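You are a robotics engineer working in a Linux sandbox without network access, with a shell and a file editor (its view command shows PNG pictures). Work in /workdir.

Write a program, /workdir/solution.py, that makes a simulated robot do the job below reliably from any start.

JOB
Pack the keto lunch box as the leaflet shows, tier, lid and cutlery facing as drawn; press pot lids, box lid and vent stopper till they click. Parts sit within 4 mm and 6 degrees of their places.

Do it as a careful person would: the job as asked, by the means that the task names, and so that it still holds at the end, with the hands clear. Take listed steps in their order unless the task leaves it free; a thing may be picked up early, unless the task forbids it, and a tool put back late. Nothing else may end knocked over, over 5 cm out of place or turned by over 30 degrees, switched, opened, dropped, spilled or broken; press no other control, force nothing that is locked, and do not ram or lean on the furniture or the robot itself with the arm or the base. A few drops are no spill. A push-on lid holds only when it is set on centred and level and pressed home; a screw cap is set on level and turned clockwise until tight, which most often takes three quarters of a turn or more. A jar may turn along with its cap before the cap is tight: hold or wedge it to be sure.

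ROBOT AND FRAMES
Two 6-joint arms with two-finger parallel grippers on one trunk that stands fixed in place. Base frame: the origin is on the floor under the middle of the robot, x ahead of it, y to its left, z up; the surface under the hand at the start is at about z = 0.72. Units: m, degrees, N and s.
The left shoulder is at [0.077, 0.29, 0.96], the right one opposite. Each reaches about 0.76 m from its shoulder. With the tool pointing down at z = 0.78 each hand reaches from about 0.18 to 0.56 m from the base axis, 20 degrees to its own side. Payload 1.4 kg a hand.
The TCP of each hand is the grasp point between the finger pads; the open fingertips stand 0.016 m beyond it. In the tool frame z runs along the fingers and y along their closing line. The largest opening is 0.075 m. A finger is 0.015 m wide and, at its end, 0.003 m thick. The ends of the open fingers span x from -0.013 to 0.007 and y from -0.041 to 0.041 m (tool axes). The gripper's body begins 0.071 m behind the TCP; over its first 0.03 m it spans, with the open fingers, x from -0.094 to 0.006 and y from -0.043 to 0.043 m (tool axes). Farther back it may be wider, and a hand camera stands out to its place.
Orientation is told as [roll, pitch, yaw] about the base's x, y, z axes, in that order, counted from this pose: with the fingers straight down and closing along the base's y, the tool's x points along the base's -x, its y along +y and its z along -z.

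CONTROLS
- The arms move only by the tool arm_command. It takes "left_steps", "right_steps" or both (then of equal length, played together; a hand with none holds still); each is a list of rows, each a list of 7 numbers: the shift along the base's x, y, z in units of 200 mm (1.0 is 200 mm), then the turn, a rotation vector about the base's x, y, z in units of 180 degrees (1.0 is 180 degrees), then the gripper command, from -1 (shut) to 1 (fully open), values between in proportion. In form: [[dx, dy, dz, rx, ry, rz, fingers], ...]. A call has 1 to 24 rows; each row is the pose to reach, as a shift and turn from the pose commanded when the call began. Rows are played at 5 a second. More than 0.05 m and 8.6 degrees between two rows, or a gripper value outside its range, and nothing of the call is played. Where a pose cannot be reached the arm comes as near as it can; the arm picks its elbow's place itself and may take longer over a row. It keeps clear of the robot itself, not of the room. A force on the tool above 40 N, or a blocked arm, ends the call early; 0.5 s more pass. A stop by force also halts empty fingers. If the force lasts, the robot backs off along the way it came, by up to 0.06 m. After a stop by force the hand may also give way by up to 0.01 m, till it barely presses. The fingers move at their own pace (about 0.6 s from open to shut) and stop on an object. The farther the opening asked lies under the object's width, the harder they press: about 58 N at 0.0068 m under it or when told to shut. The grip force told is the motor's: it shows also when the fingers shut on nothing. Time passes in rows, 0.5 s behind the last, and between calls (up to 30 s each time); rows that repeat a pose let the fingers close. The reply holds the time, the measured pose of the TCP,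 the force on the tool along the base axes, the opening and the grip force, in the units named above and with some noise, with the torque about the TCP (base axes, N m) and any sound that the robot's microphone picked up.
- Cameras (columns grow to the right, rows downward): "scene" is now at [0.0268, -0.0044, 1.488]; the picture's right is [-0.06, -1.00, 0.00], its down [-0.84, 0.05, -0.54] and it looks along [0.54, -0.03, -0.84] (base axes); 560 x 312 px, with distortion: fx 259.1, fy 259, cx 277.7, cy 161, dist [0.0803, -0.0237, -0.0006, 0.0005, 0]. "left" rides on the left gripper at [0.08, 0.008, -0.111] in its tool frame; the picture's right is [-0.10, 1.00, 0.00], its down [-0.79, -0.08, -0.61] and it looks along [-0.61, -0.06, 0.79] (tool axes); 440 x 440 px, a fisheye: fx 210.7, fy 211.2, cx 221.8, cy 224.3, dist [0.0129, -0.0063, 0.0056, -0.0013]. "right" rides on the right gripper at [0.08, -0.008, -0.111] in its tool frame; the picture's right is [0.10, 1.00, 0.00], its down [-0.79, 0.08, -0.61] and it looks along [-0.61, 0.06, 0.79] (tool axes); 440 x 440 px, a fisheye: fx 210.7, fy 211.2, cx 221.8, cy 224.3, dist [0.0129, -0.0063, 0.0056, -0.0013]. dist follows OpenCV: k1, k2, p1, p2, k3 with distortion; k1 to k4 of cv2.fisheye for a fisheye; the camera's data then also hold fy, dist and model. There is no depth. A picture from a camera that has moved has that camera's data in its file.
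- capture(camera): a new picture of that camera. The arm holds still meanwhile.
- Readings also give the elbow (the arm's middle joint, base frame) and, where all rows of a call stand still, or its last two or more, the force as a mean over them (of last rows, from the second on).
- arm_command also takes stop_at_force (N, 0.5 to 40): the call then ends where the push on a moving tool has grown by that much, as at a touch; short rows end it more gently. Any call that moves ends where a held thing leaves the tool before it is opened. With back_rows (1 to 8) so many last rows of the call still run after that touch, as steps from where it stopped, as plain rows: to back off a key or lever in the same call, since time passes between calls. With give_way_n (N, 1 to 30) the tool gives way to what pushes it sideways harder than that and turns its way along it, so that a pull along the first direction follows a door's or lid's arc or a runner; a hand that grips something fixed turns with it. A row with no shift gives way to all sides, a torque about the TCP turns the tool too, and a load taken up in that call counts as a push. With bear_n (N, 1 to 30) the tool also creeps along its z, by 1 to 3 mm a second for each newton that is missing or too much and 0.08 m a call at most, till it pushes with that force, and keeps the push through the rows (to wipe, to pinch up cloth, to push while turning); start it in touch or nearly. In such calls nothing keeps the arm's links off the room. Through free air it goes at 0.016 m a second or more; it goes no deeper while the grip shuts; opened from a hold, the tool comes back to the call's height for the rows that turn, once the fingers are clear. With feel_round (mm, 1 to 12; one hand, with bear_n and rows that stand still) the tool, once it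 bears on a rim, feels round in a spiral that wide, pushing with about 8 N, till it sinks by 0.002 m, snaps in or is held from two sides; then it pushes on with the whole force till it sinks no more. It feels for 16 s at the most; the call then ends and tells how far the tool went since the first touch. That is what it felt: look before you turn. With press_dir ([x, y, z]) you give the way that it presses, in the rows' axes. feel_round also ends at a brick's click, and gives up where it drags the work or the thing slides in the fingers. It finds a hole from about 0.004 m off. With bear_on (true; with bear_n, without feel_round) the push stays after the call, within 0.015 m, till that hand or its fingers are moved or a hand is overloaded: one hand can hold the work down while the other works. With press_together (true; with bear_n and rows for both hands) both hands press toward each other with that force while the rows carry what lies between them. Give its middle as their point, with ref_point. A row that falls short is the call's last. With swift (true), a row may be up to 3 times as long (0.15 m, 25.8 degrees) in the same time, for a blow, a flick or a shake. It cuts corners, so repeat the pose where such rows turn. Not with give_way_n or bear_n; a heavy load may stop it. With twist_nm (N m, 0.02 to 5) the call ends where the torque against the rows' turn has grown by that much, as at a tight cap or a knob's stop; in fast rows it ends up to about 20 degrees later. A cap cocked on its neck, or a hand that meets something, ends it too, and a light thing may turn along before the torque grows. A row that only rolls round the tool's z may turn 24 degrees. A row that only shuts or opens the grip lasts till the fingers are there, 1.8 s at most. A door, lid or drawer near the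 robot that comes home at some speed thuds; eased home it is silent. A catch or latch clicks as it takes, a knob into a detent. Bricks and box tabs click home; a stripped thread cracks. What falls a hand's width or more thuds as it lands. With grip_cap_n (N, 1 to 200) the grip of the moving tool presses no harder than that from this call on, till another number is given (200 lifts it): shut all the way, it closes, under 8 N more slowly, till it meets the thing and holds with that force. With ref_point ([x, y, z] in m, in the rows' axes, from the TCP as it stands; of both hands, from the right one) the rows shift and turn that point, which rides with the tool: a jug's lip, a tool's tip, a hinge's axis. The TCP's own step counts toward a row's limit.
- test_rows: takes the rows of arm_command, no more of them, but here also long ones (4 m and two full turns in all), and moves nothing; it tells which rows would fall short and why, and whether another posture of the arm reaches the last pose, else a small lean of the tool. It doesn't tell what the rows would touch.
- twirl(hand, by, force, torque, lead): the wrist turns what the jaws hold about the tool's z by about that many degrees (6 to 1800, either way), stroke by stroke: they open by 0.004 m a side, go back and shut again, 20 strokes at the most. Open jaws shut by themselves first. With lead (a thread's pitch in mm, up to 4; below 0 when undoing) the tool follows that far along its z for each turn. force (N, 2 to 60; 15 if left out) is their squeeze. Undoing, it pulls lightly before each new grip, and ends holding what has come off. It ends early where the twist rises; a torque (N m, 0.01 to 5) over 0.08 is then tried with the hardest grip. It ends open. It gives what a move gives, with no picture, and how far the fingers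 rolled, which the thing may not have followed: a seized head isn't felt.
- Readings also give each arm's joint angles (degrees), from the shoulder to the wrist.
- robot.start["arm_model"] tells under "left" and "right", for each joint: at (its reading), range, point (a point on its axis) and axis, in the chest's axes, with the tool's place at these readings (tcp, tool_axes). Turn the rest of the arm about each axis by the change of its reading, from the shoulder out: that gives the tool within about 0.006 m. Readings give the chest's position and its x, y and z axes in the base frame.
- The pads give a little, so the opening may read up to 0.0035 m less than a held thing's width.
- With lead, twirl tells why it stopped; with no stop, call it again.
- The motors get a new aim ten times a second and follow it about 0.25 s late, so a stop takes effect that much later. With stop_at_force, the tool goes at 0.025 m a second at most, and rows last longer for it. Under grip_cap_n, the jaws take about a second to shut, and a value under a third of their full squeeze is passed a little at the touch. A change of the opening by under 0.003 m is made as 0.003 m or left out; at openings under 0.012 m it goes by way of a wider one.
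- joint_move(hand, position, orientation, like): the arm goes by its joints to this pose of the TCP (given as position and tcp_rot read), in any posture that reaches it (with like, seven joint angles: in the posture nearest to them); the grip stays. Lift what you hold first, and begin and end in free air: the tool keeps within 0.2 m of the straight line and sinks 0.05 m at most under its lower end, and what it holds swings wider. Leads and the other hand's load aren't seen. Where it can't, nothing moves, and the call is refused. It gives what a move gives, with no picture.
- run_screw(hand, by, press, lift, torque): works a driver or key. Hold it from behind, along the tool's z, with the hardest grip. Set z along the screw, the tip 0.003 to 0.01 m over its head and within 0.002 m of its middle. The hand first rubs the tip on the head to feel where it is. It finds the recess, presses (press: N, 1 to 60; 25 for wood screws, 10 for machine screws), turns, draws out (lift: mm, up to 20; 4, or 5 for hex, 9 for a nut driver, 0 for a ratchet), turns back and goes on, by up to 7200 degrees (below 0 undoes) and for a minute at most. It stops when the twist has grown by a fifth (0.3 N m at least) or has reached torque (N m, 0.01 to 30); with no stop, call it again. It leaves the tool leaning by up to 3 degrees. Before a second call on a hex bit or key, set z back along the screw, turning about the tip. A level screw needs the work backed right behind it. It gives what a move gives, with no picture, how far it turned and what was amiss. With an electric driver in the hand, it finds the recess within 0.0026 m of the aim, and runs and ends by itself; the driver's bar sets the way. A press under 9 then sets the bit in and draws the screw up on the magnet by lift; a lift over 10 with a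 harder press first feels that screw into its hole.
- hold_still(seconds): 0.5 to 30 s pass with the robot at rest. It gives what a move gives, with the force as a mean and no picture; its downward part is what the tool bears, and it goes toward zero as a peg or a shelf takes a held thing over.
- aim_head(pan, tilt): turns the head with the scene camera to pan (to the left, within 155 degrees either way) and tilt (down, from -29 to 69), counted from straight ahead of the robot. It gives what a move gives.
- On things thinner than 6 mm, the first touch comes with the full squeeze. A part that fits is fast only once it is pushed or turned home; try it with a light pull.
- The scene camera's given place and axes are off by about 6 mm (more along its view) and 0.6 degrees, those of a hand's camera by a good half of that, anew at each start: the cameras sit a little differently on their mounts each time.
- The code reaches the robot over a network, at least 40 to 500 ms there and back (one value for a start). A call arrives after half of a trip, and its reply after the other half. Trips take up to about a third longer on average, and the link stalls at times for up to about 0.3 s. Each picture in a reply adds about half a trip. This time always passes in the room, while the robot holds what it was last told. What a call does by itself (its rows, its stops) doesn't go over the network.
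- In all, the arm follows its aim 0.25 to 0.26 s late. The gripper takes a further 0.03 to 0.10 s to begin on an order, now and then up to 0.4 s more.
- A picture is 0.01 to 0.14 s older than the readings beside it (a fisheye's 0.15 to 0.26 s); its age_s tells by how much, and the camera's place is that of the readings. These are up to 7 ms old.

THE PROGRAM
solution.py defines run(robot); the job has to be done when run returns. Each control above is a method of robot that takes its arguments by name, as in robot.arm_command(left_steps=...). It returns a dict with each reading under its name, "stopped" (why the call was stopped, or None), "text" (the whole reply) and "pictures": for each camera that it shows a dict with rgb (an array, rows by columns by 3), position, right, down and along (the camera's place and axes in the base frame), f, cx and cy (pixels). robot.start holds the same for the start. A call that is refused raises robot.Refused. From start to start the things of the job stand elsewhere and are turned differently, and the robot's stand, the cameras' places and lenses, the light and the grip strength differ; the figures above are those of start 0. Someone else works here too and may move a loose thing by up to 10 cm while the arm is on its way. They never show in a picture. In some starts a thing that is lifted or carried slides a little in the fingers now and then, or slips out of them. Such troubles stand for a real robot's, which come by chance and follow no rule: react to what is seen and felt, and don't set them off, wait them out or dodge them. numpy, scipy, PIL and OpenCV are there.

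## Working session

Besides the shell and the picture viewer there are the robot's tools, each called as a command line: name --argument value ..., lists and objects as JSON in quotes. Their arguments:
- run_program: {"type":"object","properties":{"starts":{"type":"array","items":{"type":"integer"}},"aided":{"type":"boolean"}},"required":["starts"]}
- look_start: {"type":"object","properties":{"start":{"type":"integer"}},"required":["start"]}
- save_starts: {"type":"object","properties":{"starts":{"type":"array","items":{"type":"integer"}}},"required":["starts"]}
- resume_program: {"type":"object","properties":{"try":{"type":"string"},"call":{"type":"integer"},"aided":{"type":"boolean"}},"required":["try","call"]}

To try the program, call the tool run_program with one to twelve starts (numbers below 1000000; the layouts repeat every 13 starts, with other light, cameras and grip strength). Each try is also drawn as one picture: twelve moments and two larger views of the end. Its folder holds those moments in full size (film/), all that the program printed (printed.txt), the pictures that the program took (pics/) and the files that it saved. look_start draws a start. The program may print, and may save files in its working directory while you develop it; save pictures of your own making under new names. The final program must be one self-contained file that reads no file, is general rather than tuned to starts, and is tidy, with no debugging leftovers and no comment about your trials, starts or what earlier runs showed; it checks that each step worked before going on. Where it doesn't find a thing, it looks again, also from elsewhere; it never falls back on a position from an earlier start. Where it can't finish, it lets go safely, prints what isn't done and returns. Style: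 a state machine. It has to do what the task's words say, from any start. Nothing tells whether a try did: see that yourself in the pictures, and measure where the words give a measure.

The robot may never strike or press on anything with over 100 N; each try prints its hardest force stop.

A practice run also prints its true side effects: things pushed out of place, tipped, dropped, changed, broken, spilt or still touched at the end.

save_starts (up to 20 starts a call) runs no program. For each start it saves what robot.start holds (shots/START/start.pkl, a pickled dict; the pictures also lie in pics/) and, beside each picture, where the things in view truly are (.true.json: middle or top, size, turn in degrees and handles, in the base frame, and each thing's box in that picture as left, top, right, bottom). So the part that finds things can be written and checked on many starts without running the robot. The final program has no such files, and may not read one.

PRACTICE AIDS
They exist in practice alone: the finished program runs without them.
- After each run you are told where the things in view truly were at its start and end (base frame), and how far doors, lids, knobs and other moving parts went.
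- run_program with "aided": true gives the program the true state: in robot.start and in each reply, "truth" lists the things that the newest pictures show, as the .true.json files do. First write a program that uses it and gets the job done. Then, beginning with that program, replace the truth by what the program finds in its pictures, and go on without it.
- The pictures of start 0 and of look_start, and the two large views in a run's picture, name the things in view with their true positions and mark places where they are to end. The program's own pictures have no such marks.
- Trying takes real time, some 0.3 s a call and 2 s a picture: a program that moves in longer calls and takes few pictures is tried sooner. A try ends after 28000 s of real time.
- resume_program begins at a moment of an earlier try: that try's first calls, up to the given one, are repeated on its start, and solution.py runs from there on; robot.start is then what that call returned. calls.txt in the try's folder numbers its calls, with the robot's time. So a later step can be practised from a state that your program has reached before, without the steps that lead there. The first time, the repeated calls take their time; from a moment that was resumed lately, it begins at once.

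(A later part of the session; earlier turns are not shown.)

```bash
cd /workdir; cat src/60_arm.py src/65_steps.py
```

```text
# ---------------------------------------------------------------- arms

def hand_points(width, spare=0.0):
    """Points on the fingers, as they open from a width by so much more, and on the gripper's body and camera."""
    fingers = []
    for z in np.arange(16, -71, -3.0):
        thick = np.interp(-z, [-16, 13, 50], [2.5, 7, 22.5]) + spare / MM / 2
        far = np.interp(-z, [-16, -10, 28, 44, 55], [-6, -11, -49, -70, -95])
        fingers += [(x, side * (width / MM / 2 + y), z) for x in np.linspace(far, 7, 6) for side in (-1, 1)
                    for y in (0, thick)]
    body = [(x, y, z) for x in range(-94, 7, 10) for y in range(-50, 51, 10) for z in (-71, -100)]
    body += [(x, y, z) for x in (58, 80, 102) for y in (-28, -14, 0, 14, 28) for z in (-92, -115, -140)]
    return np.array(fingers) * MM, np.array(body) * MM


class Stopped(Exception):
    """A move ended early."""


class Arm(Frame):
    """An arm whose pose is the true one of its tool: the readings, corrected by what the pictures have shown."""
    STAND, OFFSET, LASH, SAG, WOBBLE = (slice(6 * i, 6 * i + 6) for i in range(5))
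    WOBBLES = np.array([0.12, 0.06, 0.06, 0.08, 0.1, 0.1]) * DEG
    BIAS = spread(15, 25, 8, 4)
    FRICTION = np.array([0.9, 1.3, -1.25, 1.25, 1.15, 1.0]) * DEG
    STIFFNESS = np.array([77, 77, 77, 10, 10, 10])

    def __init__(self, belief, robot, side):
        sigmas = np.r_[spread(8, 6, 0.8, 0.1), np.array([0.7, 1, 1, 1.2, 1.8, 1.5]) * DEG,
                       np.array([0.15, 0.04, 0.04, 0.04, 0.1, 0.05]) * DEG,
                       np.array([0, 0.1, 0.1, 0.3, 0.3, 0.1]) * DEG, self.WOBBLES]
        super().__init__(belief, None, np.eye(4), sigmas)
        self.robot, self.side, self.errors = robot, side, np.zeros(30)
        start, model = robot.start, robot.start["arm_model"][side]
        chest = pose(start["chest position"], np.transpose(start["chest axes"]))
        self.real = norm(np.array(model["axis"])) > 0.5
        self.axes = unit(np.array(model["axis"])[self.real]) @ chest[:3, :3].T
        self.sense = np.sign(self.axes[0, 2])  # which way the first and the last joint count
        self.pivots = apply(chest, model["point"])[self.real]
        self.rest = np.radians(model["at"])[self.real]
        self.limits = np.radians(model["range"])[self.real] + np.array([7, -7]) * DEG
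        self.limits[2, 0] = 42 * DEG  # a straighter elbow makes friction read as a great force
        self.rest_pose = chest @ pose(model["tcp"], Rotation.from_matrix(np.transpose(model["tool_axes"])).as_matrix())
        self.joints = self.wanted = self.ordered = self.rest
        self.bias = np.zeros(6)  # how far a command has to lie from where the tool is to come to rest
        self.opening, self.clicked = 0.075, False
        self.mount = inv(self.read_pose(start)) @ Picture(start["pictures"][side]).camera
        self.camera = Frame(belief, self, self.mount, spread(3.5, 3.5, 0.3, 0.3))
        self.fingers = [Thing(belief, "finger", finger_shape(sign)) for sign in (-1, 1)]
        self.note(start)
        self.stay()

    def forward(self, joints):
        """The tool's pose at these joint angles, and the joints' twists."""
        T, twists = np.eye(4), np.zeros((6, 6))
        for j, (axis, pivot) in enumerate(zip(self.axes, self.pivots)):
            twists[:3, j], twists[3:, j] = apply(T, pivot), T[:3, :3] @ axis
            R = rot(axis * (joints[j] - self.rest[j]))
            T = T @ pose(pivot - R @ pivot, R)
        twists[:3] = np.cross(twists[:3].T, twists[3:].T).T
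        return T @ self.rest_pose, twists

    def inverse(self, goal, joints, excess=3 * DEG):
        """The joint angles near the given ones that come nearest to a pose, and how far they fall short."""
        scale, limits = np.array([1, 1, 1, 0.4, 0.4, 0.4]), self.limits + [-excess, excess]
        for _ in range(25):
            T, twists = self.forward(joints)
            miss = scale * np.r_[goal[:3, 3] - T[:3, 3], rotvec(goal @ inv(T))]
            J = scale[:, None] * (adjoint(pose(-T[:3, 3])) @ twists)
            step = J.T @ np.linalg.solve(J @ J.T + (1e-6 + 0.02 * norm(miss)) * np.eye(6), miss)
            before, joints = joints, np.clip(joints + step / max(1, abs(step).max() / 0.5), *limits.T)
            if abs(joints - before).max() < 1e-4:
                break
        return joints, norm(miss)

    def posture(self, goal):
        """Joint angles for a true pose of the tool, or None where it is out of reach."""
        way = goal[:3, 3] - 0.19 * goal[:3, 2] - self.pivots[0]
        heading = np.arctan2(way[1], way[0])
        roll = wrap(heading / DEG - np.arctan2(-goal[0, 1], goal[1, 1]) / DEG) * DEG
        guess = self.sense * heading, 0.5, 1.4, 1.0, 1.57, self.sense * roll
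        joints, miss = self.solve(goal, np.clip(guess, *self.limits.T), 0)
        return joints if miss < 0.3 * MM else None

    def solve(self, goal, joints, excess=3 * DEG):
        offset = self.errors[self.OFFSET] + self.errors[self.WOBBLE]
        joints, miss = self.inverse(inv(self.stand()) @ goal, joints + offset, excess)
        return joints - offset - self.errors[self.SAG] * self.torques(joints), miss

    def torques(self, joints):
        T, twists = self.forward(joints)
        return twists.T @ np.r_[-12 * Z, np.cross(apply(T, [-0.03, 0, -0.13]), -12 * Z)]

    def stand(self):
        return pose(self.pivots[0]) @ twist(self.errors[self.STAND]) @ pose(-self.pivots[0])

    def correct(self, step):
        self.errors = self.errors + step
        self.factors = np.array([np.ones(6), np.tanh((self.ordered - self.joints) / 0.003),
                                 self.torques(self.joints), np.ones(6)])
        T, self.twists = self.forward(self.joints + (self.errors[6:].reshape(4, 6) * self.factors).sum(0))
        self.local = self.stand() @ T

    def jacobian(self):
        J = np.zeros((6, len(self.belief.cov)))
        J[:, self.index] = np.hstack([adjoint(pose(self.pivots[0]))] + [self.twists * f for f in self.factors])
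        return J

    def read_pose(self, reply):
        turn = Rotation.from_euler("xyz", reply[self.side + "_tcp_rot"], degrees=True).as_matrix()
        return pose(reply[self.side + "_position"], turn @ tool(0))

    def note(self, reply):
        """Takes in the readings of a reply."""
        self.reply = reply
        self.width, self.squeeze = reply[self.side + "_gripper_width"], reply[self.side + "_finger_force"]
        for finger, sign in zip(self.fingers, (-1, 1)):
            finger.put(self, pose(sign * self.width / 2 * Y), np.zeros(6))
        self.arrive(self.read_pose(reply), np.radians(reply[self.side + "_joint angles"])[self.real])

    def listen(self, reply):
        """Notes whether a part has clicked home and not come off again."""
        for sound in re.findall(r"\b(click|snap|pop)\b", reply.get("text", "")):
            self.clicked = sound != "pop"

    def arrive(self, read, near):
        before, (self.joints, _) = self.joints, self.inverse(read, near, 1)
        keep = np.exp(-np.sqrt(abs(self.joints - before).max() / (15 * DEG)))
        wobble = np.arange(self.index.start, self.index.stop)[self.WOBBLE]
        self.belief.cov[wobble] *= keep
        self.belief.cov[:, wobble] *= keep
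        self.belief.cov[wobble, wobble] += (1 - keep**2) * self.WOBBLES**2
        self.errors[self.WOBBLE] *= keep
        self.correct(0)

    def play(self, path, **options):
        """Commands the joint angles of a path, one row each."""
        for first in range(0, len(path), 24):
            aims = [self.forward(joints)[0] for joints in path[first:first + 24]]
            aims = [pose(T[:3, 3] + self.bias[:3], rot(self.bias[3:]) @ T[:3, :3]) for T in aims]
            rows = [[*(T[:3, 3] - self.aim[:3, 3]) / 0.2, *rotvec(T @ inv(self.aim)) / np.pi,
                     np.clip(self.opening / 0.0375 - 1, -1, 1)] for T in aims]
            reply = self.robot.arm_command(**{self.side + "_steps": np.array(rows).tolist()}, **options)
            short = re.search(r"out of reach.*?row (\d+)", reply["text"])
            last = min(int(short[1]), len(aims)) - 1 if short else len(aims) - 1
            self.aim, self.wanted = aims[last], path[first + last]
            self.ordered = self.inverse(self.aim, self.wanted, 1)[0]
            self.note(reply)
            self.listen(reply)
            if reply["stopped"] and not short:
                self.stay()
            if reply["stopped"] or short:
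                raise Stopped

    def stay(self):
        """Takes the pose that the tool has got to for the commanded one."""
        self.aim, self.wanted, self.bias = self.read_pose(self.reply), self.joints, np.zeros(6)

    def route(self, start, end, pace=0.035):
        """Joint angles that lead the tool from one posture to another, round the shoulder and without tipping it."""
        A, B = self.forward(start)[0], self.forward(end)[0]
        a, b = A[:3, 3] - self.pivots[0], B[:3, 3] - self.pivots[0]
        swing = wrap(np.arctan2(b[1], b[0]) - np.arctan2(a[1], a[0]), 2 * np.pi)
        turn, rough = B[:3, :3] @ A[:3, :3].T, self.sense * (end - start) @ [1, 0, 0, 0, 0, -1]
        yaw = rough + wrap(np.arctan2(turn[1, 0] - turn[0, 1], turn[0, 0] + turn[1, 1]) - rough, 2 * np.pi)
        tip = rotvec(rot(-yaw * Z) @ turn)
        length = max(norm(b - a) / pace, (abs(yaw) + norm(tip)) / (3.2 * pace))
        count, path = int(1.25 * length) + 1, [start]
        for t in np.arange(1, count) / count:
            t -= np.sin(2 * np.pi * t) / 30
            position = self.pivots[0] + rot(t * swing * Z) @ (a + t * (rot(-swing * Z) @ b - a))
            path.append(self.inverse(pose(position, rot(t * yaw * Z) @ rot(t * tip) @ A[:3, :3]), path[-1])[0])
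        return self.bridged(path + [end])

    def bridged(self, path):
        """The path behind its first posture, with rows put in where a step is too long for one."""
        rows = []
        for start, end in zip(path, path[1:]):
            step = untwist(inv(self.forward(start)[0]) @ self.forward(end)[0])
            count = int(max(norm(step[:3]) / 0.04, norm(step[3:]) / 0.125, norm(end - start) / 0.17)) + 1
            rows += [start + (end - start) * (i + 1) / count for i in range(count)]
        return rows

    def move(self, *goals, pace=0.035, **options):
        """Goes through true poses of the tool, each drawn toward the shoulder where it lies out of reach."""
        path = [self.wanted]
        for goal in goals:
            inward = unit((self.pivots[0] - goal[:3, 3]) * [1, 1, 0])
            postures = (self.posture(shifted(goal, far * inward)) for far in np.arange(0, 0.08, 0.008))
            end = next((joints for joints in postures if joints is not None), None)
            path += self.route(path[-1], self.solve(goal, path[-1])[0] if end is None else end, pace)
        self.play(path[1:] + path[-1:], **options)

    def glide(self, goal, rows=3, shake=1.0, strain=0.0):
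        """Goes a short way under a tremor."""
        start, end = self.wanted, self.solve(goal, self.wanted)[0]
        A, B = self.forward(start)[0], self.forward(end)[0]
        way = untwist(inv(A) @ B)
        rows = max(rows, int(norm(way[:3]) / 0.008), int(norm(way[3:]) / 0.03))
        if rows > 16:
            self.play(self.route(start, self.inverse(A @ twist(way * (1 - 8 / rows)), start)[0], 0.02))
            return self.glide(goal, 8, shake, strain)
        path = [self.inverse(A @ twist(way * (i + 1) / rows), start)[0] for i in range(rows - 1)]
        self.shiver(path + [end + strain], shake)

    def shiver(self, path, shake):
        """Plays a path under a tremor, which frees the joints from their friction and then dies away."""
        tremor = shake * self.FRICTION
        tremor[1] *= np.interp(norm(self.position[:2] - self.pivots[0, :2]), [0.25, 0.6], [1, 1.45])
        amounts = np.r_[np.interp(np.arange(23), [max(0, len(path) - 8), 22], [1, 0.25]), 0]
        path = list(path) + [path[-1]] * (24 - len(path))
        self.play([joints + (-1) ** i * amounts[i] * tremor for i, joints in enumerate(path)])

    def strain(self, joints, force, point):
        """By how much the soft joints give when the tool pushes with that force at that point."""
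        return self.forward(joints)[1].T @ np.r_[force, np.cross(point, force)] / self.STIFFNESS

    def press(self, goal, force, point):
        """Pushes straight down at a point, with the tool held up in that pose by what it touches."""
        joints = self.solve(goal, self.joints)[0]
        end = joints + self.strain(joints, -force * Z, point)
        self.shiver(np.linspace(self.wanted, end, 9)[1:], 0.5)

    def land(self, goal, force, point, within):
        """Sets the load down with a light push, and again with a better aim where it comes to rest aside."""
        for again in True, True, False:
            self.glide(goal, 12, 0.8, self.strain(self.joints, -force * Z, point))
            miss = self.miss(goal)[:2]
            if norm(miss) < within or not again:
                return
            self.bias[:2] += 0.5 * miss.clip(-3 * MM, 3 * MM)
            self.glide(shifted(goal, 7 * MM * Z), 6, 0.8)

    def rub(self, goal, force, point, radius):
        """Bears lightly on a point and circles round a pose, so that what the tool holds slips into its seat."""
        joints = self.solve(goal, self.joints)[0]
        strain, path = self.strain(joints, -force * Z, point), []
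        for i, size in enumerate(np.interp(np.arange(22), [0, 10, 17, 21], [0.3, 1, 1, 0])):
            aside = radius * size * rot(i * 0.75 * Z)[:, 0]
            path.append(self.solve(shifted(goal, aside), joints)[0] + strain)
        self.shiver(path, 0.8)

    def ease(self, goal, within, tries=3):
        """Glides to a pose in free air until the tool rests about that near it."""
        for slack in 1 + np.arange(tries) / 6:
            self.glide(goal)
            miss = self.miss(goal)
            off = norm(miss * [1, 1, 0.4, 0.08, 0.08, 0.08])
            self.bias = np.clip(self.bias + miss * (0.85 if off > 7 * MM else 0.5), -self.BIAS, self.BIAS)
            if off < within * slack:
                return

    def miss(self, goal):
        return np.r_[goal[:3, 3] - self.position, rotvec(goal @ inv(self.pose))]

    def relax(self):
        """Takes the push off whatever the tool touches."""
        self.bias = np.zeros(6)
        self.play(self.bridged([self.wanted, self.joints]))

    def open(self, opening):
        self.opening = min(opening, 0.075)
        self.play([self.wanted] * 3)

    def shut(self, force, width):
        """Shuts the fingers till they hold a thing of that width with that force."""
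        self.opening = max(0, width - 9 * MM) if force > 50 else 0
        for _ in range(5):
            before = self.width
            self.play([self.wanted] * 6, grip_cap_n=force)
            if self.squeeze > 0.7 * min(force, 50) and (force > 20 or abs(self.width - before) < 0.5 * MM):
                return

    def leeway(self, joints):
        """How far the hand's camera stays off the robot's body at these joint angles."""
        x, y, z = apply(self.forward(joints)[0], self.mount[:3, 3])
        return max(x - 0.19, z - 0.867, abs(y) - 0.45)
# ---------------------------------------------------------------- the leaflet

def grip(height, width, force=200, spots=((0, 0, 0),)):
    """Where the fingertips take a part: their height over its foot, and spots as (x, y, heading of the tool)."""
    return SimpleNamespace(height=height * MM, width=width * MM, release=max(width + 6, 15) * MM, force=force,
                           spots=spots)


def step(name, base, at, entry, click=False, tip=0):
    """A part's place on its base. It is aligned `entry` above it, and set down tipped by `tip` where the hand
    needs the room."""
    return SimpleNamespace(name=name, base=base, place=pose(np.array(at) * MM), entry=entry * MM, click=click, tip=tip,
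                           thing=None, done=False, tries=0, placings=0)


def error(step):
    """How far a step's part is off its place, as a share of the 4 mm and 6 degrees allowed."""
    shape, off = step.thing.shape, inv(step.place) @ step.thing.local
    turn = wrap(yaw_of(off), shape.period) if shape.period else 0
    shift = np.maximum(apply(off, shape.middle) - shape.middle, [-1, -1, 0])
    return max(norm(shift) / (4 * MM), np.hypot(tilt_of(off), turn) / 6)


LONG_WALLS = [(0, y, heading) for y in (-76.5, 76.5) for heading in (0, 180)]
SHORT_WALLS = [(x, 0, heading) for x in (-121.3, 121.3) for heading in (90, 270)]
HANDLE = [(-12, 0, 0), (-12, 0, 180)]
SOFT = 5  # the grip on food, in newtons
PUSHES = 10, 18, 25, 32
GRIPS = {
    "box": grip(34, 3, spots=LONG_WALLS + SHORT_WALLS), "tier": grip(22, 3, spots=LONG_WALLS),
    "lid": grip(17, 12, spots=[(0, 0, 0), (0, 0, 180)]), "cradle": grip(30, 5),
    "ice pack": grip(13, 50, spots=[(0, 0, 90), (0, -14, 90)]), "pot": grip(28, 44, 12), "egg": grip(25, 43, SOFT),
    "cheese": grip(12, 44, SOFT), "pot lid": grip(8, 49, 32), "divider": grip(42, 3, spots=[(0, 0, 0), (25, 0, 0)]),
    "almond cup": grip(20, 51, SOFT), "olive cup": grip(20, 51, SOFT), "blueberry cup": grip(20, 51, SOFT),
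    "stopper": grip(17, 21), "spoon": grip(3.5, 10, 20, HANDLE), "fork": grip(3.5, 10, 20, HANDLE)}
UNSTEADY = "egg", "divider"  # these stand only in a holder
SLIDING = "cradle", "ice pack", "cheese"  # nothing holds these in their places
LYING = {"box": 0, "egg": 10, "spoon": 15, "fork": 15}  # millimetres over the table where not on the bare tray


def leaflet():
    """The steps in their order. A base is given by the number of its step; x runs to the right, y to the back."""
    steps = [step("box", None, (0, 0, 0), 15),
             step("cradle", 0, (0, 0, 4), 8), step("ice pack", 0, (80, 0, 4), 9, tip=9),
             step("pot", 0, (-80.1, 35.8, 4), 10), step("pot", 0, (-80.1, -35.8, 4), 10),
             step("egg", 1, (0, 36, 1.5), 10), step("egg", 1, (0, -36, 1.5), 10),
             step("cheese", 0, (80, 35.5, 22), 7), step("cheese", 0, (80, -35.5, 22), 7),
             step("pot lid", 3, (0, 0, 33), 11, True), step("pot lid", 4, (0, 0, 33), 11, True),
             step("divider", 0, (-39.7, 0, 4), 80), step("divider", 0, (39.7, 0, 4), 80),
             step("tier", 0, (0, 0, 66), 11),
             step("almond cup", 13, (-78, 0, 8.7), 10), step("olive cup", 13, (0, 0, 8.7), 10),
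             step("blueberry cup", 13, (78, 0, 8.7), 10),
             step("lid", 13, (0, 0, 42), 12, True),
             step("stopper", 17, (96, 0, 8.3), 12, True),
             step("spoon", 17, (0, 46, 15.6), 13), step("fork", 17, (0, -46, 15.6), 13)]
    for one in steps:
        if one.name == "divider":
            one.place = one.place @ pose(yaw=90)
    return steps
```

```bash
cd /workdir; cat src/70_eyes.py
```

```text
# ---------------------------------------------------------------- seeing

class Bench:
    """The table as the robot knows it: its arms, its cameras and the things of the job."""
    AREA = 0.22, 0.74, -0.66, 0.62

    def __init__(self, robot, names):
        self.robot, self.belief = robot, Belief()
        self.arms = {side: Arm(self.belief, robot, side) for side in ("left", "right")}
        self.things = [Thing(self.belief, name, SHAPES[name])
                       for name in sorted(names, key=lambda name: -SHAPES[name].reach)]
        self.light = {name: Picture(data).table_light() for name, data in robot.start["pictures"].items()}
        self.head = Frame(self.belief, None, Picture(robot.start["pictures"]["scene"]).camera, spread(6, 9, 0.6, 0.6))
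        self.picture = self.camera = None
        self.fingers = []

    @property
    def known(self):
        return [thing for thing in self.things if thing.known]

    def capture(self, arm=None):
        """Takes a picture with an arm's camera, once the arm is at rest, or with the head's."""
        name = arm.side if arm else "scene"
        for _ in range(3):
            reply = self.robot.capture(camera=name)
            self.picture = Picture(reply["pictures"][name], self.light[name])
            if not arm:
                break
            arm.listen(reply)
            before = arm.position
            arm.arrive(self.picture.camera @ inv(arm.mount), arm.joints)
            if norm(arm.position - before) < 1.5 * MM:
                break
        self.camera, self.fingers = (arm.camera, arm.fingers) if arm else (self.head, [])

    def others(self, *things):
        return [thing for thing in self.known + self.fingers if thing not in things]

    def look(self, arm, *suspects):
        """Takes a picture and corrects the belief by it. The suspects may have moved since they were last seen,
        with whatever rides on them."""
        self.capture(arm)
        steady = [thing for thing in self.known if not any(map(thing.rides, suspects))]
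        if arm and arm.opening > 0.07:
            steady += self.fingers
        self.belief.observe(self.picture, self.camera, steady, self.others(*steady))
        for thing in steady:
            self.review(thing)
        for i, thing in enumerate(suspects):
            self.follow(thing, [other for other in self.known
                                if other.rides(thing) and not any(map(other.rides, suspects[i + 1:]))])

    def review(self, thing):
        """Forgets a loose thing that twice hasn't been where it should."""
        if thing.seen:
            thing.strikes = 0
        elif thing.shown > 25 and thing.match < 0.15 and norm(thing.position - self.camera.position) < 0.4:
            thing.strikes += 1
            thing.known &= thing.strikes < 2 or thing.parent is not None or thing.name == "box"

    def follow(self, thing, group):
        """Takes a thing to have moved only where that makes its group fit the picture clearly better."""
        best, slack, count = -np.inf, 0 * thing.freedom, 0
        for cost, variance, tips in thing.moves():
            thing.loosen(variance)
            fit = self.belief.fit(self.picture, self.camera, group, self.others(*group))
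            sunk = fit and tips and thing.sinks(self.belief.gain(fit.slopes, fit.weight)[thing.index] @ fit.pull)
            thing.loosen(-variance)
            if fit and not sunk and any(other.seen for other in group):
                count = count or fit.count
                evidence = 0.6 * count * fit.likeness - fit.surprise - cost
                if evidence > best:
                    best, slack = evidence, variance
        thing.loosen(slack)
        fit = self.belief.fit(self.picture, self.camera, group, self.others(*group))
        if fit and (slack.any() or thing.shape.period or not thing.held):
            self.belief.update(fit.slopes, fit.weight, fit.pull)

    def explained(self, thing, T):
        """Whether a known thing stands in that place, or one of like colour covers it in the picture."""
        middle, eye = apply(T, thing.shape.middle)[None], self.camera.position
        for other in self.known:
            back = inv(other.pose)
            if other.shape.gap(apply(back, middle)) < 8 * MM:
                return True
            alike = other.shape.colour[:2] @ thing.shape.colour[:2] > 0.9 or other.name == "tier"
            if alike and other.shape.hides(apply(back, eye), apply(back, 2 * middle - eye))[0]:
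                return True
        return False

    def candidates(self, thing, area, height):
        """Qualities and poses at which an unknown thing fits the last picture, standing as on its tray to within
        `height` millimetres."""
        doubt = spread(3 + 40 * thing.shape.reach, height, 0.2, 4 * (thing.shape.period > 0))
        if thing.name == "divider":
            doubt[3] = 3 * DEG
        floor, last, found = TABLE + LYING.get(thing.name, 8) * MM, thing.pose, []
        for score, T in self.picture.search(self.camera.pose, thing.shape, floor, area):
            if score > 0.3 and not self.explained(thing, T):
                thing.put(None, T, doubt)
                self.belief.fit(self.picture, self.camera, [thing], self.others(thing))
                if thing.seen and score + 2 * thing.match > (1.95 if thing.shape.small else 1.3):
                    found.append((score + thing.match + 4 * thing.shape.reach, thing.name, T, doubt))
        thing.put(None, last, doubt)
        return found

    def find(self, area=AREA, height=0.3):
        """Seeks the unknown things in the last picture: the large ones first, lest a bit of one pass for a small one,
        and the small ones, which look alike, from near by and in rivalry."""
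        missing = {thing.name: thing for thing in self.things if not thing.known}
        groups = [[thing] for thing in missing.values() if not thing.shape.small]
        groups.append([thing for thing in missing.values() if thing.shape.small])
        for group in groups:
            options = [option for thing in group for option in self.candidates(thing, area, height)]
            for _, name, T, doubt in sorted(options, key=lambda option: -option[0]):
                thing = next((thing for thing in self.things if thing.name == name and not thing.known), None)
                if thing and not self.explained(thing, T):
                    thing.put(None, T, doubt)
                    self.adopt(thing)
                    thing.known, thing.strikes, thing.freedom = True, 1, thing.loose()
                    self.face(thing)

    def adopt(self, thing):
        """Takes a thing's place from the last picture alone."""
        fit = self.belief.fit(self.picture, self.camera, [thing], self.others(thing))
        if thing.seen:
            thing.loosen(thing.variance(50, 0, 0, 30))
            self.belief.update(fit.slopes, fit.weight, fit.pull)

    def face(self, thing):
        """Tells the two ends of a thing apart by what fits the last picture better."""
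        if thing.shape.period < 360:
            return
        local, supports = thing.local, []
        for turn in (0, 180):
            thing.local = local @ pose(yaw=turn)
            self.belief.fit(self.picture, self.camera, [thing], self.others(thing))
            supports.append(thing.support)
        thing.local = local
        if supports[1] > supports[0] + 4:
            thing.hang(thing.parent, pose(yaw=180))
            thing.loosen(thing.variance(3, 0, 0, 1))
        self.belief.observe(self.picture, self.camera, [thing], self.others(thing))

    def room(self, points, but=()):
        """How far the points stay off the known things."""
        gaps = [0.05]
        for thing in self.known:
            local = apply(inv(thing.pose), points)
            near = norm(local - thing.shape.middle) < thing.shape.reach + 0.03
            if near.any() and thing not in but:
                gaps.append(thing.shape.gap(local[near]))
        return min(gaps)

    def top(self):
        """The height of the tallest thing that stands on the table."""
        return max([TABLE + 0.07] + [apply(thing.pose, thing.shape.corners)[:, 2].max()
                                     for thing in self.known if not any(map(thing.rides, self.arms.values()))])

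    def free_spot(self, thing, wish):
        """The pose nearest to a wished place at which a thing, facing the robot, keeps off the others' trays."""
        spots = sorted(np.mgrid[-0.08:0.001:0.004, -0.06:0.061:0.02].reshape(2, -1).T, key=lambda s: norm(s * [1, 0.5]))
        spots = [pose([*(wish + shift), TABLE], yaw=-90) for shift in spots]
        feet = [apply(other.pose, other.shape.edges[:, :3]) for other in self.known if other is not thing]
        feet = np.vstack(feet + [Z])
        reach = (thing.shape.high - thing.shape.low)[:2] / 2 + 0.022
        return next((T for T in spots if (abs(apply(inv(T), feet)[:, :2]) > reach).any(1).all()), spots[-1])
```

```bash
cd /workdir; cat src/80_job.py
```

```text
# ---------------------------------------------------------------- the job

class Job:
    """The state machine. Each state is a method that returns the next state."""
    STATION = np.array([0.335, -0.38])  # where the right arm packs the box with ease
    RELAY = np.array([0.31, 0.04])  # where both arms reach
    PARKS = dict(left=pose([0.25, 0.47, 0.98], tool(0)), right=pose([0.25, -0.5, 0.98], tool(0)))
    VIEWS = [("left", pose([0.5, 0.38, 0.93], tool(10, 12))), ("left", pose([0.48, 0.15, 0.92], tool(-35, 12))),
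             ("right", pose([0.51, -0.47, 0.92], tool(-20, 15))), ("right", pose([0.5, -0.28, 0.9], tool(25, 12))),
             ("right", pose([0.47, -0.08, 0.92], tool(20, 15)))]

    def __init__(self, robot):
        self.steps = leaflet()
        self.bench = Bench(robot, [step.name for step in self.steps])
        self.arm = self.bench.arms["right"]
        self.attempts = self.stops = 0
        self.step = self.thing = self.base = self.place = self.grasp = self.spare = self.origin = None
        self.relaying = False

    # ---- poses

    @property
    def goal(self):
        return self.base.pose @ self.place if self.base else self.place

    @property
    def root(self):
        """The box, on which the base rides."""
        return self.steps[0].thing

    @property
    def entry(self):
        return 0.015 if self.relaying else self.step.entry

    @property
    def clicks(self):
        """Whether the thing is to be pressed home where it is going."""
        return self.step.click and not self.relaying

    @property
    def taking(self):
        """The tool's pose for the grasp."""
        return self.fetching(self.thing.levelled(apply(self.grasp, PINCH))) @ self.grasp

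    @property
    def near(self):
        """Whether the thing is about in its place already."""
        step = self.step
        return step.base is not None and self.thing.parent is self.steps[step.base].thing and error(step) < 3

    @property
    def held(self):
        return self.thing is not None and self.thing.held

    @property
    def proud(self):
        """How high the thing stands above where it is to be set down."""
        return (self.thing.pose - self.setting(self.goal))[2, 3]

    @property
    def caught(self):
        """Whether the thing rests on the rim of its seat."""
        limit = 5.2 * MM if self.step.click else max(3 * MM, 0.14 * self.entry)
        return self.base is not None and self.thing.lift(self.setting(self.goal)) > limit

    @property
    def gripping(self):
        """Whether the fingers rest on something as wide as the thing."""
        return self.arm.width > 1.2 * MM and abs(self.arm.width - GRIPS[self.thing.name].width) < 7 * MM

    @property
    def secure(self):
        """Whether the thing is in the hand and, unless it is only to be laid down, was seen there."""
        return self.gripping and (self.thing.seen or self.base is None)

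    def setting(self, goal, height=0.0):
        """The pose in which the thing is brought down on a goal, that high above it."""
        if self.relaying or not self.step.tip:
            return shifted(goal, height * Z)
        outward = np.sign(dot(goal[:3, 0], self.base.pose[:3, 0]))
        edge = outward * self.thing.shape.low[0] * X
        tipped = pose(edge + outward * MM * X, rot(-outward * self.step.tip * DEG * Y)) @ pose(-edge)
        return shifted(goal @ tipped, (height - 0.7 * MM) * Z)

    def fetching(self, T):
        """The pose for which the hand is set to take a thing that lies in this one."""
        return self.setting(T, -1 * MM) if self.near else T

    def carrying(self, T):
        """The tool's pose that brings the held thing to this pose."""
        return T @ inv(self.thing.local)

    def raised(self, T):
        """The pose straight above at which hand and load pass over everything."""
        points = np.vstack(hand_points(self.arm.opening))
        margin = 0.025
        if self.held:
            points = np.vstack([points, apply(self.thing.local, self.thing.shape.corners)])
            margin += 0.04 * (self.thing.name == "box")
        lowest = apply(T, points)[:, 2].min()
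        return shifted(T, max(0, self.bench.top() + margin - lowest) * Z)

    def travel(self, T):
        self.arm.move(self.raised(self.arm.pose), self.raised(T), T)

    def use(self, side):
        if self.arm.side != side:
            self.travel(self.PARKS[self.arm.side])
            self.arm = self.bench.arms[side]

    def watch(self, *suspects):
        self.bench.look(self.arm, *([self.root] if self.base else []), *suspects, self.thing)

    def inspect(self, point, turn):
        """Brings the hand's camera steeply over a point, from a side that is turned so far off the arm's own."""
        way = point - self.arm.pivots[0]
        heading = np.arctan2(way[1], way[0]) / DEG + turn
        lean = np.interp(norm(way[:2]), [0.35, 0.6], [0, 25])
        self.travel(self.raised(pose(point + rot(heading * DEG * Z) @ [0.015, 0, 0], tool(heading, lean))))

    # ---- choosing a grasp

    def merit(self, arm, T, hand, own, push):
        """How well the arm reaches a pose of the tool, and pushes there, with room round the hand; None where it
        doesn't."""
        fingers, body = hand
        points = apply(T, np.vstack(hand))
        room = min(self.bench.room(points, [self.thing]), apply(T, body)[:, 2].min() - TABLE - 0.012,
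                   self.thing.shape.gap(apply(inv(own) @ T, body)))
        joints = arm.posture(T) if room > -0.5 * MM else None
        if joints is None or arm.posture(shifted(T, 0.06 * Z)) is None:
            return None
        leeway = min(arm.leeway(joints), arm.leeway(joints + arm.strain(joints, -push * Z, own[:3, 3])))
        if leeway < 0.012:
            return None
        spare = min(np.minimum(joints - arm.limits[:, 0], arm.limits[:, 1] - joints).min() / DEG, leeway / 0.002 - 2)
        return (6 * np.tanh(room / (1.5 * MM)) + 8 * np.tanh(room / (6 * MM)) + 4 * np.tanh(spare / 7)
                - abs(joints[5]) - 2 * abs(joints[4] - np.pi / 2))

    def best_turn(self, arm, T, grasp, spare, setting, push=0):
        """The merit of the best among the turns that leave a thing at this pose looking the same, and that turn."""
        hand, options = hand_points(GRIPS[self.thing.name].width, spare), []
        for turn in range(0, 360, self.thing.shape.period or 10):
            own = setting(T @ pose(yaw=turn))
            merit = self.merit(arm, own @ grasp, hand, own, push)
            if merit is not None:
                options.append((merit, turn))
        return max(options, default=None)

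    def choose_grasp(self, arm, spare):
        """Settles on the grasp that suits best both where the thing is, with the fingers open by that much to
        spare, and where it goes. What is to be pressed is held upright, as a leaning tool slides off."""
        hold, options = GRIPS[self.thing.name], []
        leans, liked, push = (range(-8, 9, 4), -4, PUSHES[-1]) if self.clicks else (range(-8, 49, 4), 4, 0)
        for x, y, heading in hold.spots:
            for lean in leans:
                pinch = np.array([x * MM, y * MM, hold.height])
                grasp = pose(pinch, tool(heading, lean)) @ pose(-PINCH)
                pick = self.best_turn(arm, self.thing.levelled(pinch), grasp, spare, self.fetching)
                put = pick and self.best_turn(arm, self.goal, grasp, hold.release - hold.width, self.setting, push)
                if put:
                    cost = abs(lean - liked) / 6 + np.hypot(x, y) / 8
                    options.append((pick[0] + put[0] - cost, pose(yaw=pick[1]) @ grasp, put[1] - pick[1]))
        if options:
            _, self.grasp, turn = max(options, key=lambda option: option[0])
            self.place, self.spare = self.place @ pose(yaw=turn), spare
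        return bool(options)

    # ---- states

    def survey(self):
        """Finds the things with the head's camera, and gauges both arms on them."""
        bench = self.bench
        for side, arm in bench.arms.items():
            arm.move(self.PARKS[side])
        bench.capture()
        bench.find()
        for side, view in self.VIEWS:
            self.use(side)
            self.travel(view)
            bench.look(self.arm)
            bench.find()
        return self.next_step

    def next_step(self):
        self.step = step = next((step for step in self.steps if not step.done), None)
        if step is None:
            return self.finish
        if step.thing is None:
            taken = [other.thing for other in self.steps]
            free = [thing for thing in self.bench.things if thing.name == step.name and thing not in taken]
            step.thing = min(free, key=lambda thing: (not thing.known, norm(thing.position[:2] - self.STATION)))
        self.thing = step.thing
        step.tries += 1
        if step.tries > 9 or (step.placings >= 3 and self.near):
            return self.give_up
        return self.plan if self.thing.known else self.seek

    def seek(self):
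        """Looks for the step's thing round the place where it last was, and then all over the table."""
        bench, last = self.bench, self.thing.position
        for turn in (0, -50, 50) if last.any() else ():
            self.use("left" if last[1] > 0.1 else "right")
            self.inspect(last, turn)
            bench.look(self.arm)
            bench.find(height=5)
            if self.thing.known:
                return self.next_step
        self.travel(self.PARKS[self.arm.side])
        bench.look(None)
        bench.find(height=5)
        for side, view in self.VIEWS[::-1]:
            if not self.thing.known:
                self.use(side)
                self.travel(view)
                bench.look(self.arm)
                bench.find(height=5)
        self.step.tries += 2 * (not self.thing.known)
        return self.next_step

    def plan(self):
        """Picks the arm and the grasp. What can't be taken to its place in one grasp is first laid down near by."""
        step, bench = self.step, self.bench
        ways = [("right", False)]
        if step.name not in UNSTEADY and not self.near:
            ways += [("right", True), ("left", True)]
        for side, self.relaying in ways:
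            for spare in (0.017, 0.007):
                if self.relaying or step.base is None:
                    self.base = None
                    self.place = bench.free_spot(self.thing, self.RELAY if self.relaying else self.STATION)
                else:
                    self.base, self.place = self.steps[step.base].thing, step.place
                if self.choose_grasp(bench.arms[side], spare):
                    self.use(side)
                    return self.approach
        if self.near:
            return self.give_up
        self.thing.known = False
        return self.next_step

    def approach(self):
        """Hovers over the thing and makes sure of its pose."""
        arm, thing, bench = self.arm, self.thing, self.bench
        arm.opening = 0.075
        self.travel(self.raised(self.taking))
        before = thing.pose
        bench.look(arm, thing)
        if thing.seen:
            bench.face(thing)
        else:
            thing.known = False
            x, y = thing.position[:2]
            bench.find((x - 0.13, x + 0.13, y - 0.13, y + 0.13), 3)
        moved = untwist(inv(before) @ thing.pose)
        if not thing.known or norm(moved[:3]) > 0.012 or abs(moved[5]) > 10 * DEG:
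            return self.next_step
        return self.pick

    def pick(self):
        arm, thing, bench, hold = self.arm, self.thing, self.bench, GRIPS[self.thing.name]
        arm.opening = min(0.075, hold.width + self.spare)
        arm.ease(shifted(self.taking, (thing.shape.high[2] - hold.height + 0.012) * Z), 3 * MM, 2)
        before = thing.position
        bench.look(arm, thing)
        if not thing.seen or norm(thing.position - before) > 8 * MM:
            return self.next_step
        arm.ease(self.taking, 1.7 * MM, 5)
        if norm(arm.miss(self.taking)[:3]) > 9 * MM:
            return self.withdraw
        self.origin, self.attempts, arm.clicked, near = thing.pose, 0, False, self.near
        arm.shut(hold.force, hold.width)
        if not self.gripping:
            return self.withdraw
        thing.clamp(arm, self.grasp)
        bench.look(arm)
        arm.glide(shifted(arm.pose, 0.025 * Z), 10, 0.6)
        return self.retry if near else self.carry

    def carry(self):
        arm, thing, bench = self.arm, self.thing, self.bench
        arm.move(self.raised(arm.pose))
        bench.look(arm, thing)
        if not self.secure:
            return self.lost
        hover = self.raised(self.carrying(self.setting(self.goal)))
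        if thing.shape.reach > 0.1 and self.base:
            hover = hover @ pose(np.copysign(0.06, thing.local[1, 3]) * Y)
        self.travel(hover)
        self.watch()
        if not self.secure:
            return self.lost
        arm.ease(self.raised(self.carrying(self.setting(self.goal, self.entry))), 3 * MM, 2)
        return self.align

    def align(self):
        """Brings the thing just above its place."""
        arm = self.arm
        within = 1.1 * MM if self.base else 5 * MM
        for _ in range(4):
            arm.ease(self.carrying(self.setting(self.goal, self.entry)), within)
            self.watch()
            if not self.secure:
                return self.lost
            if norm(arm.miss(self.carrying(self.setting(self.goal, self.entry)))[:2]) < 1.2 * within:
                break
        return self.lower

    def descend(self):
        """Lets the thing down in stages, as far as it goes."""
        arm, thing = self.arm, self.thing
        for height in np.arange(self.proud - 0.012, 0.008, -0.012):
            arm.glide(self.carrying(self.setting(self.goal, height)), 12, 0.8)
            if self.proud > height + 6 * MM:
                return
        fine = self.base and thing.shape.reach < 0.1 and not self.clicks
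        arm.land(self.carrying(self.setting(self.goal)), 0 if self.clicks else 1.5, thing.position,
                 1.2 * MM if fine else np.inf)

    def lower(self):
        """Brings the thing down into its seat, and starts anew where it catches on something."""
        self.attempts += 1
        self.descend()
        self.watch()
        if self.caught:
            self.arm.rub(self.carrying(self.setting(self.goal, self.proud)), 2, self.thing.position, 5 * MM)
            self.descend()
            self.watch()
        if self.caught and self.attempts < (2 if self.clicks else 4) and not self.arm.clicked:
            return self.retry
        return self.press if self.clicks else self.release

    def retry(self):
        """Lifts the thing clear of its seat."""
        self.arm.glide(shifted(self.arm.pose, (self.entry - self.proud) * Z), 10, 0.6)
        return self.align

    def press(self):
        """Presses the thing home, harder and harder till it clicks."""
        arm = self.arm
        for force in PUSHES:
            if not arm.clicked:
                arm.press(self.carrying(self.goal), force, self.goal[:3, 3])
                self.watch()
        arm.relax()
        return self.release if arm.clicked or self.attempts >= 2 else self.retry

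    def release(self):
        self.arm.relax()
        self.thing.unclamp(self.base)
        if self.base:
            self.root.loosen(self.root.variance(0.5, 0, 0, 0.3))
        self.withdraw()
        return self.check

    def withdraw(self):
        arm = self.arm
        arm.open(max(arm.width + 0.005, GRIPS[self.thing.name].release))
        arm.glide(shifted(arm.pose, 0.03 * Z), 12, 0.6)
        arm.move(self.raised(arm.pose))
        return self.next_step

    def check(self):
        """Looks from several sides whether the thing sits in its place, and the loose parts still in theirs."""
        thing, step, clicked = self.thing, self.step, self.clicks and self.arm.clicked
        if clicked:
            thing.put(self.base, self.place, spread(0.7, 0.7, 0.5, 0.5))
        else:
            thing.settle(self.place[2, 3], thing.name not in SLIDING)
        loose = [other for other in self.steps if other.done and other.name in SLIDING and other.placings < 3]
        self.watch()
        seen = thing.seen
        for turn in (-50, 50) if self.base else ():
            self.inspect(thing.position, turn)
            self.watch(*[other.thing for other in loose])
            seen |= thing.seen
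            if thing.seen and max(map(error, [step] + loose)) < 0.5:
                break
        thing.props = []
        for other in loose:
            other.done = error(other) < 1
        if not self.relaying:
            step.placings += 1
            fits = step.base is None or error(step) < min(1, 0.65 + 0.15 * step.placings)
            step.done = clicked if step.click else seen and fits
        return self.next_step

    def lost(self):
        """Lays a thing back that has slid out of sight in the fingers, or gives up one that has left them."""
        if self.gripping:
            self.relaying, self.base, self.place = True, None, self.origin
            return self.carry
        self.thing.unclamp(None)
        self.thing.known = False
        return self.withdraw

    def recover(self):
        """Gets clear after a move that was stopped, and takes the step up again."""
        arm = self.arm
        self.stops += 1
        if self.stops > 12:
            return self.finish
        if not self.held:
            arm.open(max(arm.opening, arm.width + 0.008))
        arm.move(shifted(arm.pose, 0.03 * Z), pace=0.015)
        arm.move(self.raised(arm.pose))
        arm.glide(arm.pose)
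        arm.stay()
        if self.held:
            return self.carry if self.gripping else self.lost
        return self.next_step if self.step else self.survey

    def give_up(self):
        """Goes on if the thing is at least about in its place, and ends the job if it isn't."""
        if not (self.thing.known and self.near):
            return self.finish
        print("may not be home:", self.step.name)
        self.step.done, self.step.placings = True, 3
        return self.next_step

    def finish(self):
        left = [step.name for step in self.steps if not step.done]
        if left:
            print("not done:", ", ".join(left))
        return self.put_back if self.held else self.park

    def put_back(self):
        self.travel(self.carrying(shifted(self.origin, 0.015 * Z)))
        self.arm.glide(self.carrying(self.origin))
        return self.let_go

    def let_go(self):
        self.thing.unclamp(None)
        self.withdraw()
        return self.park

    def park(self):
        self.travel(self.PARKS[self.arm.side])

    def advance(self, state):
        """Runs a state and gives the next one."""
        try:
            return state()
        except (Stopped, self.bench.robot.Refused):
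            return {self.put_back: self.let_go, self.let_go: self.park, self.park: None}.get(state, self.recover)


def run(robot):
    job = Job(robot)
    state = job.survey
    while state:
        state = job.advance(state)
```

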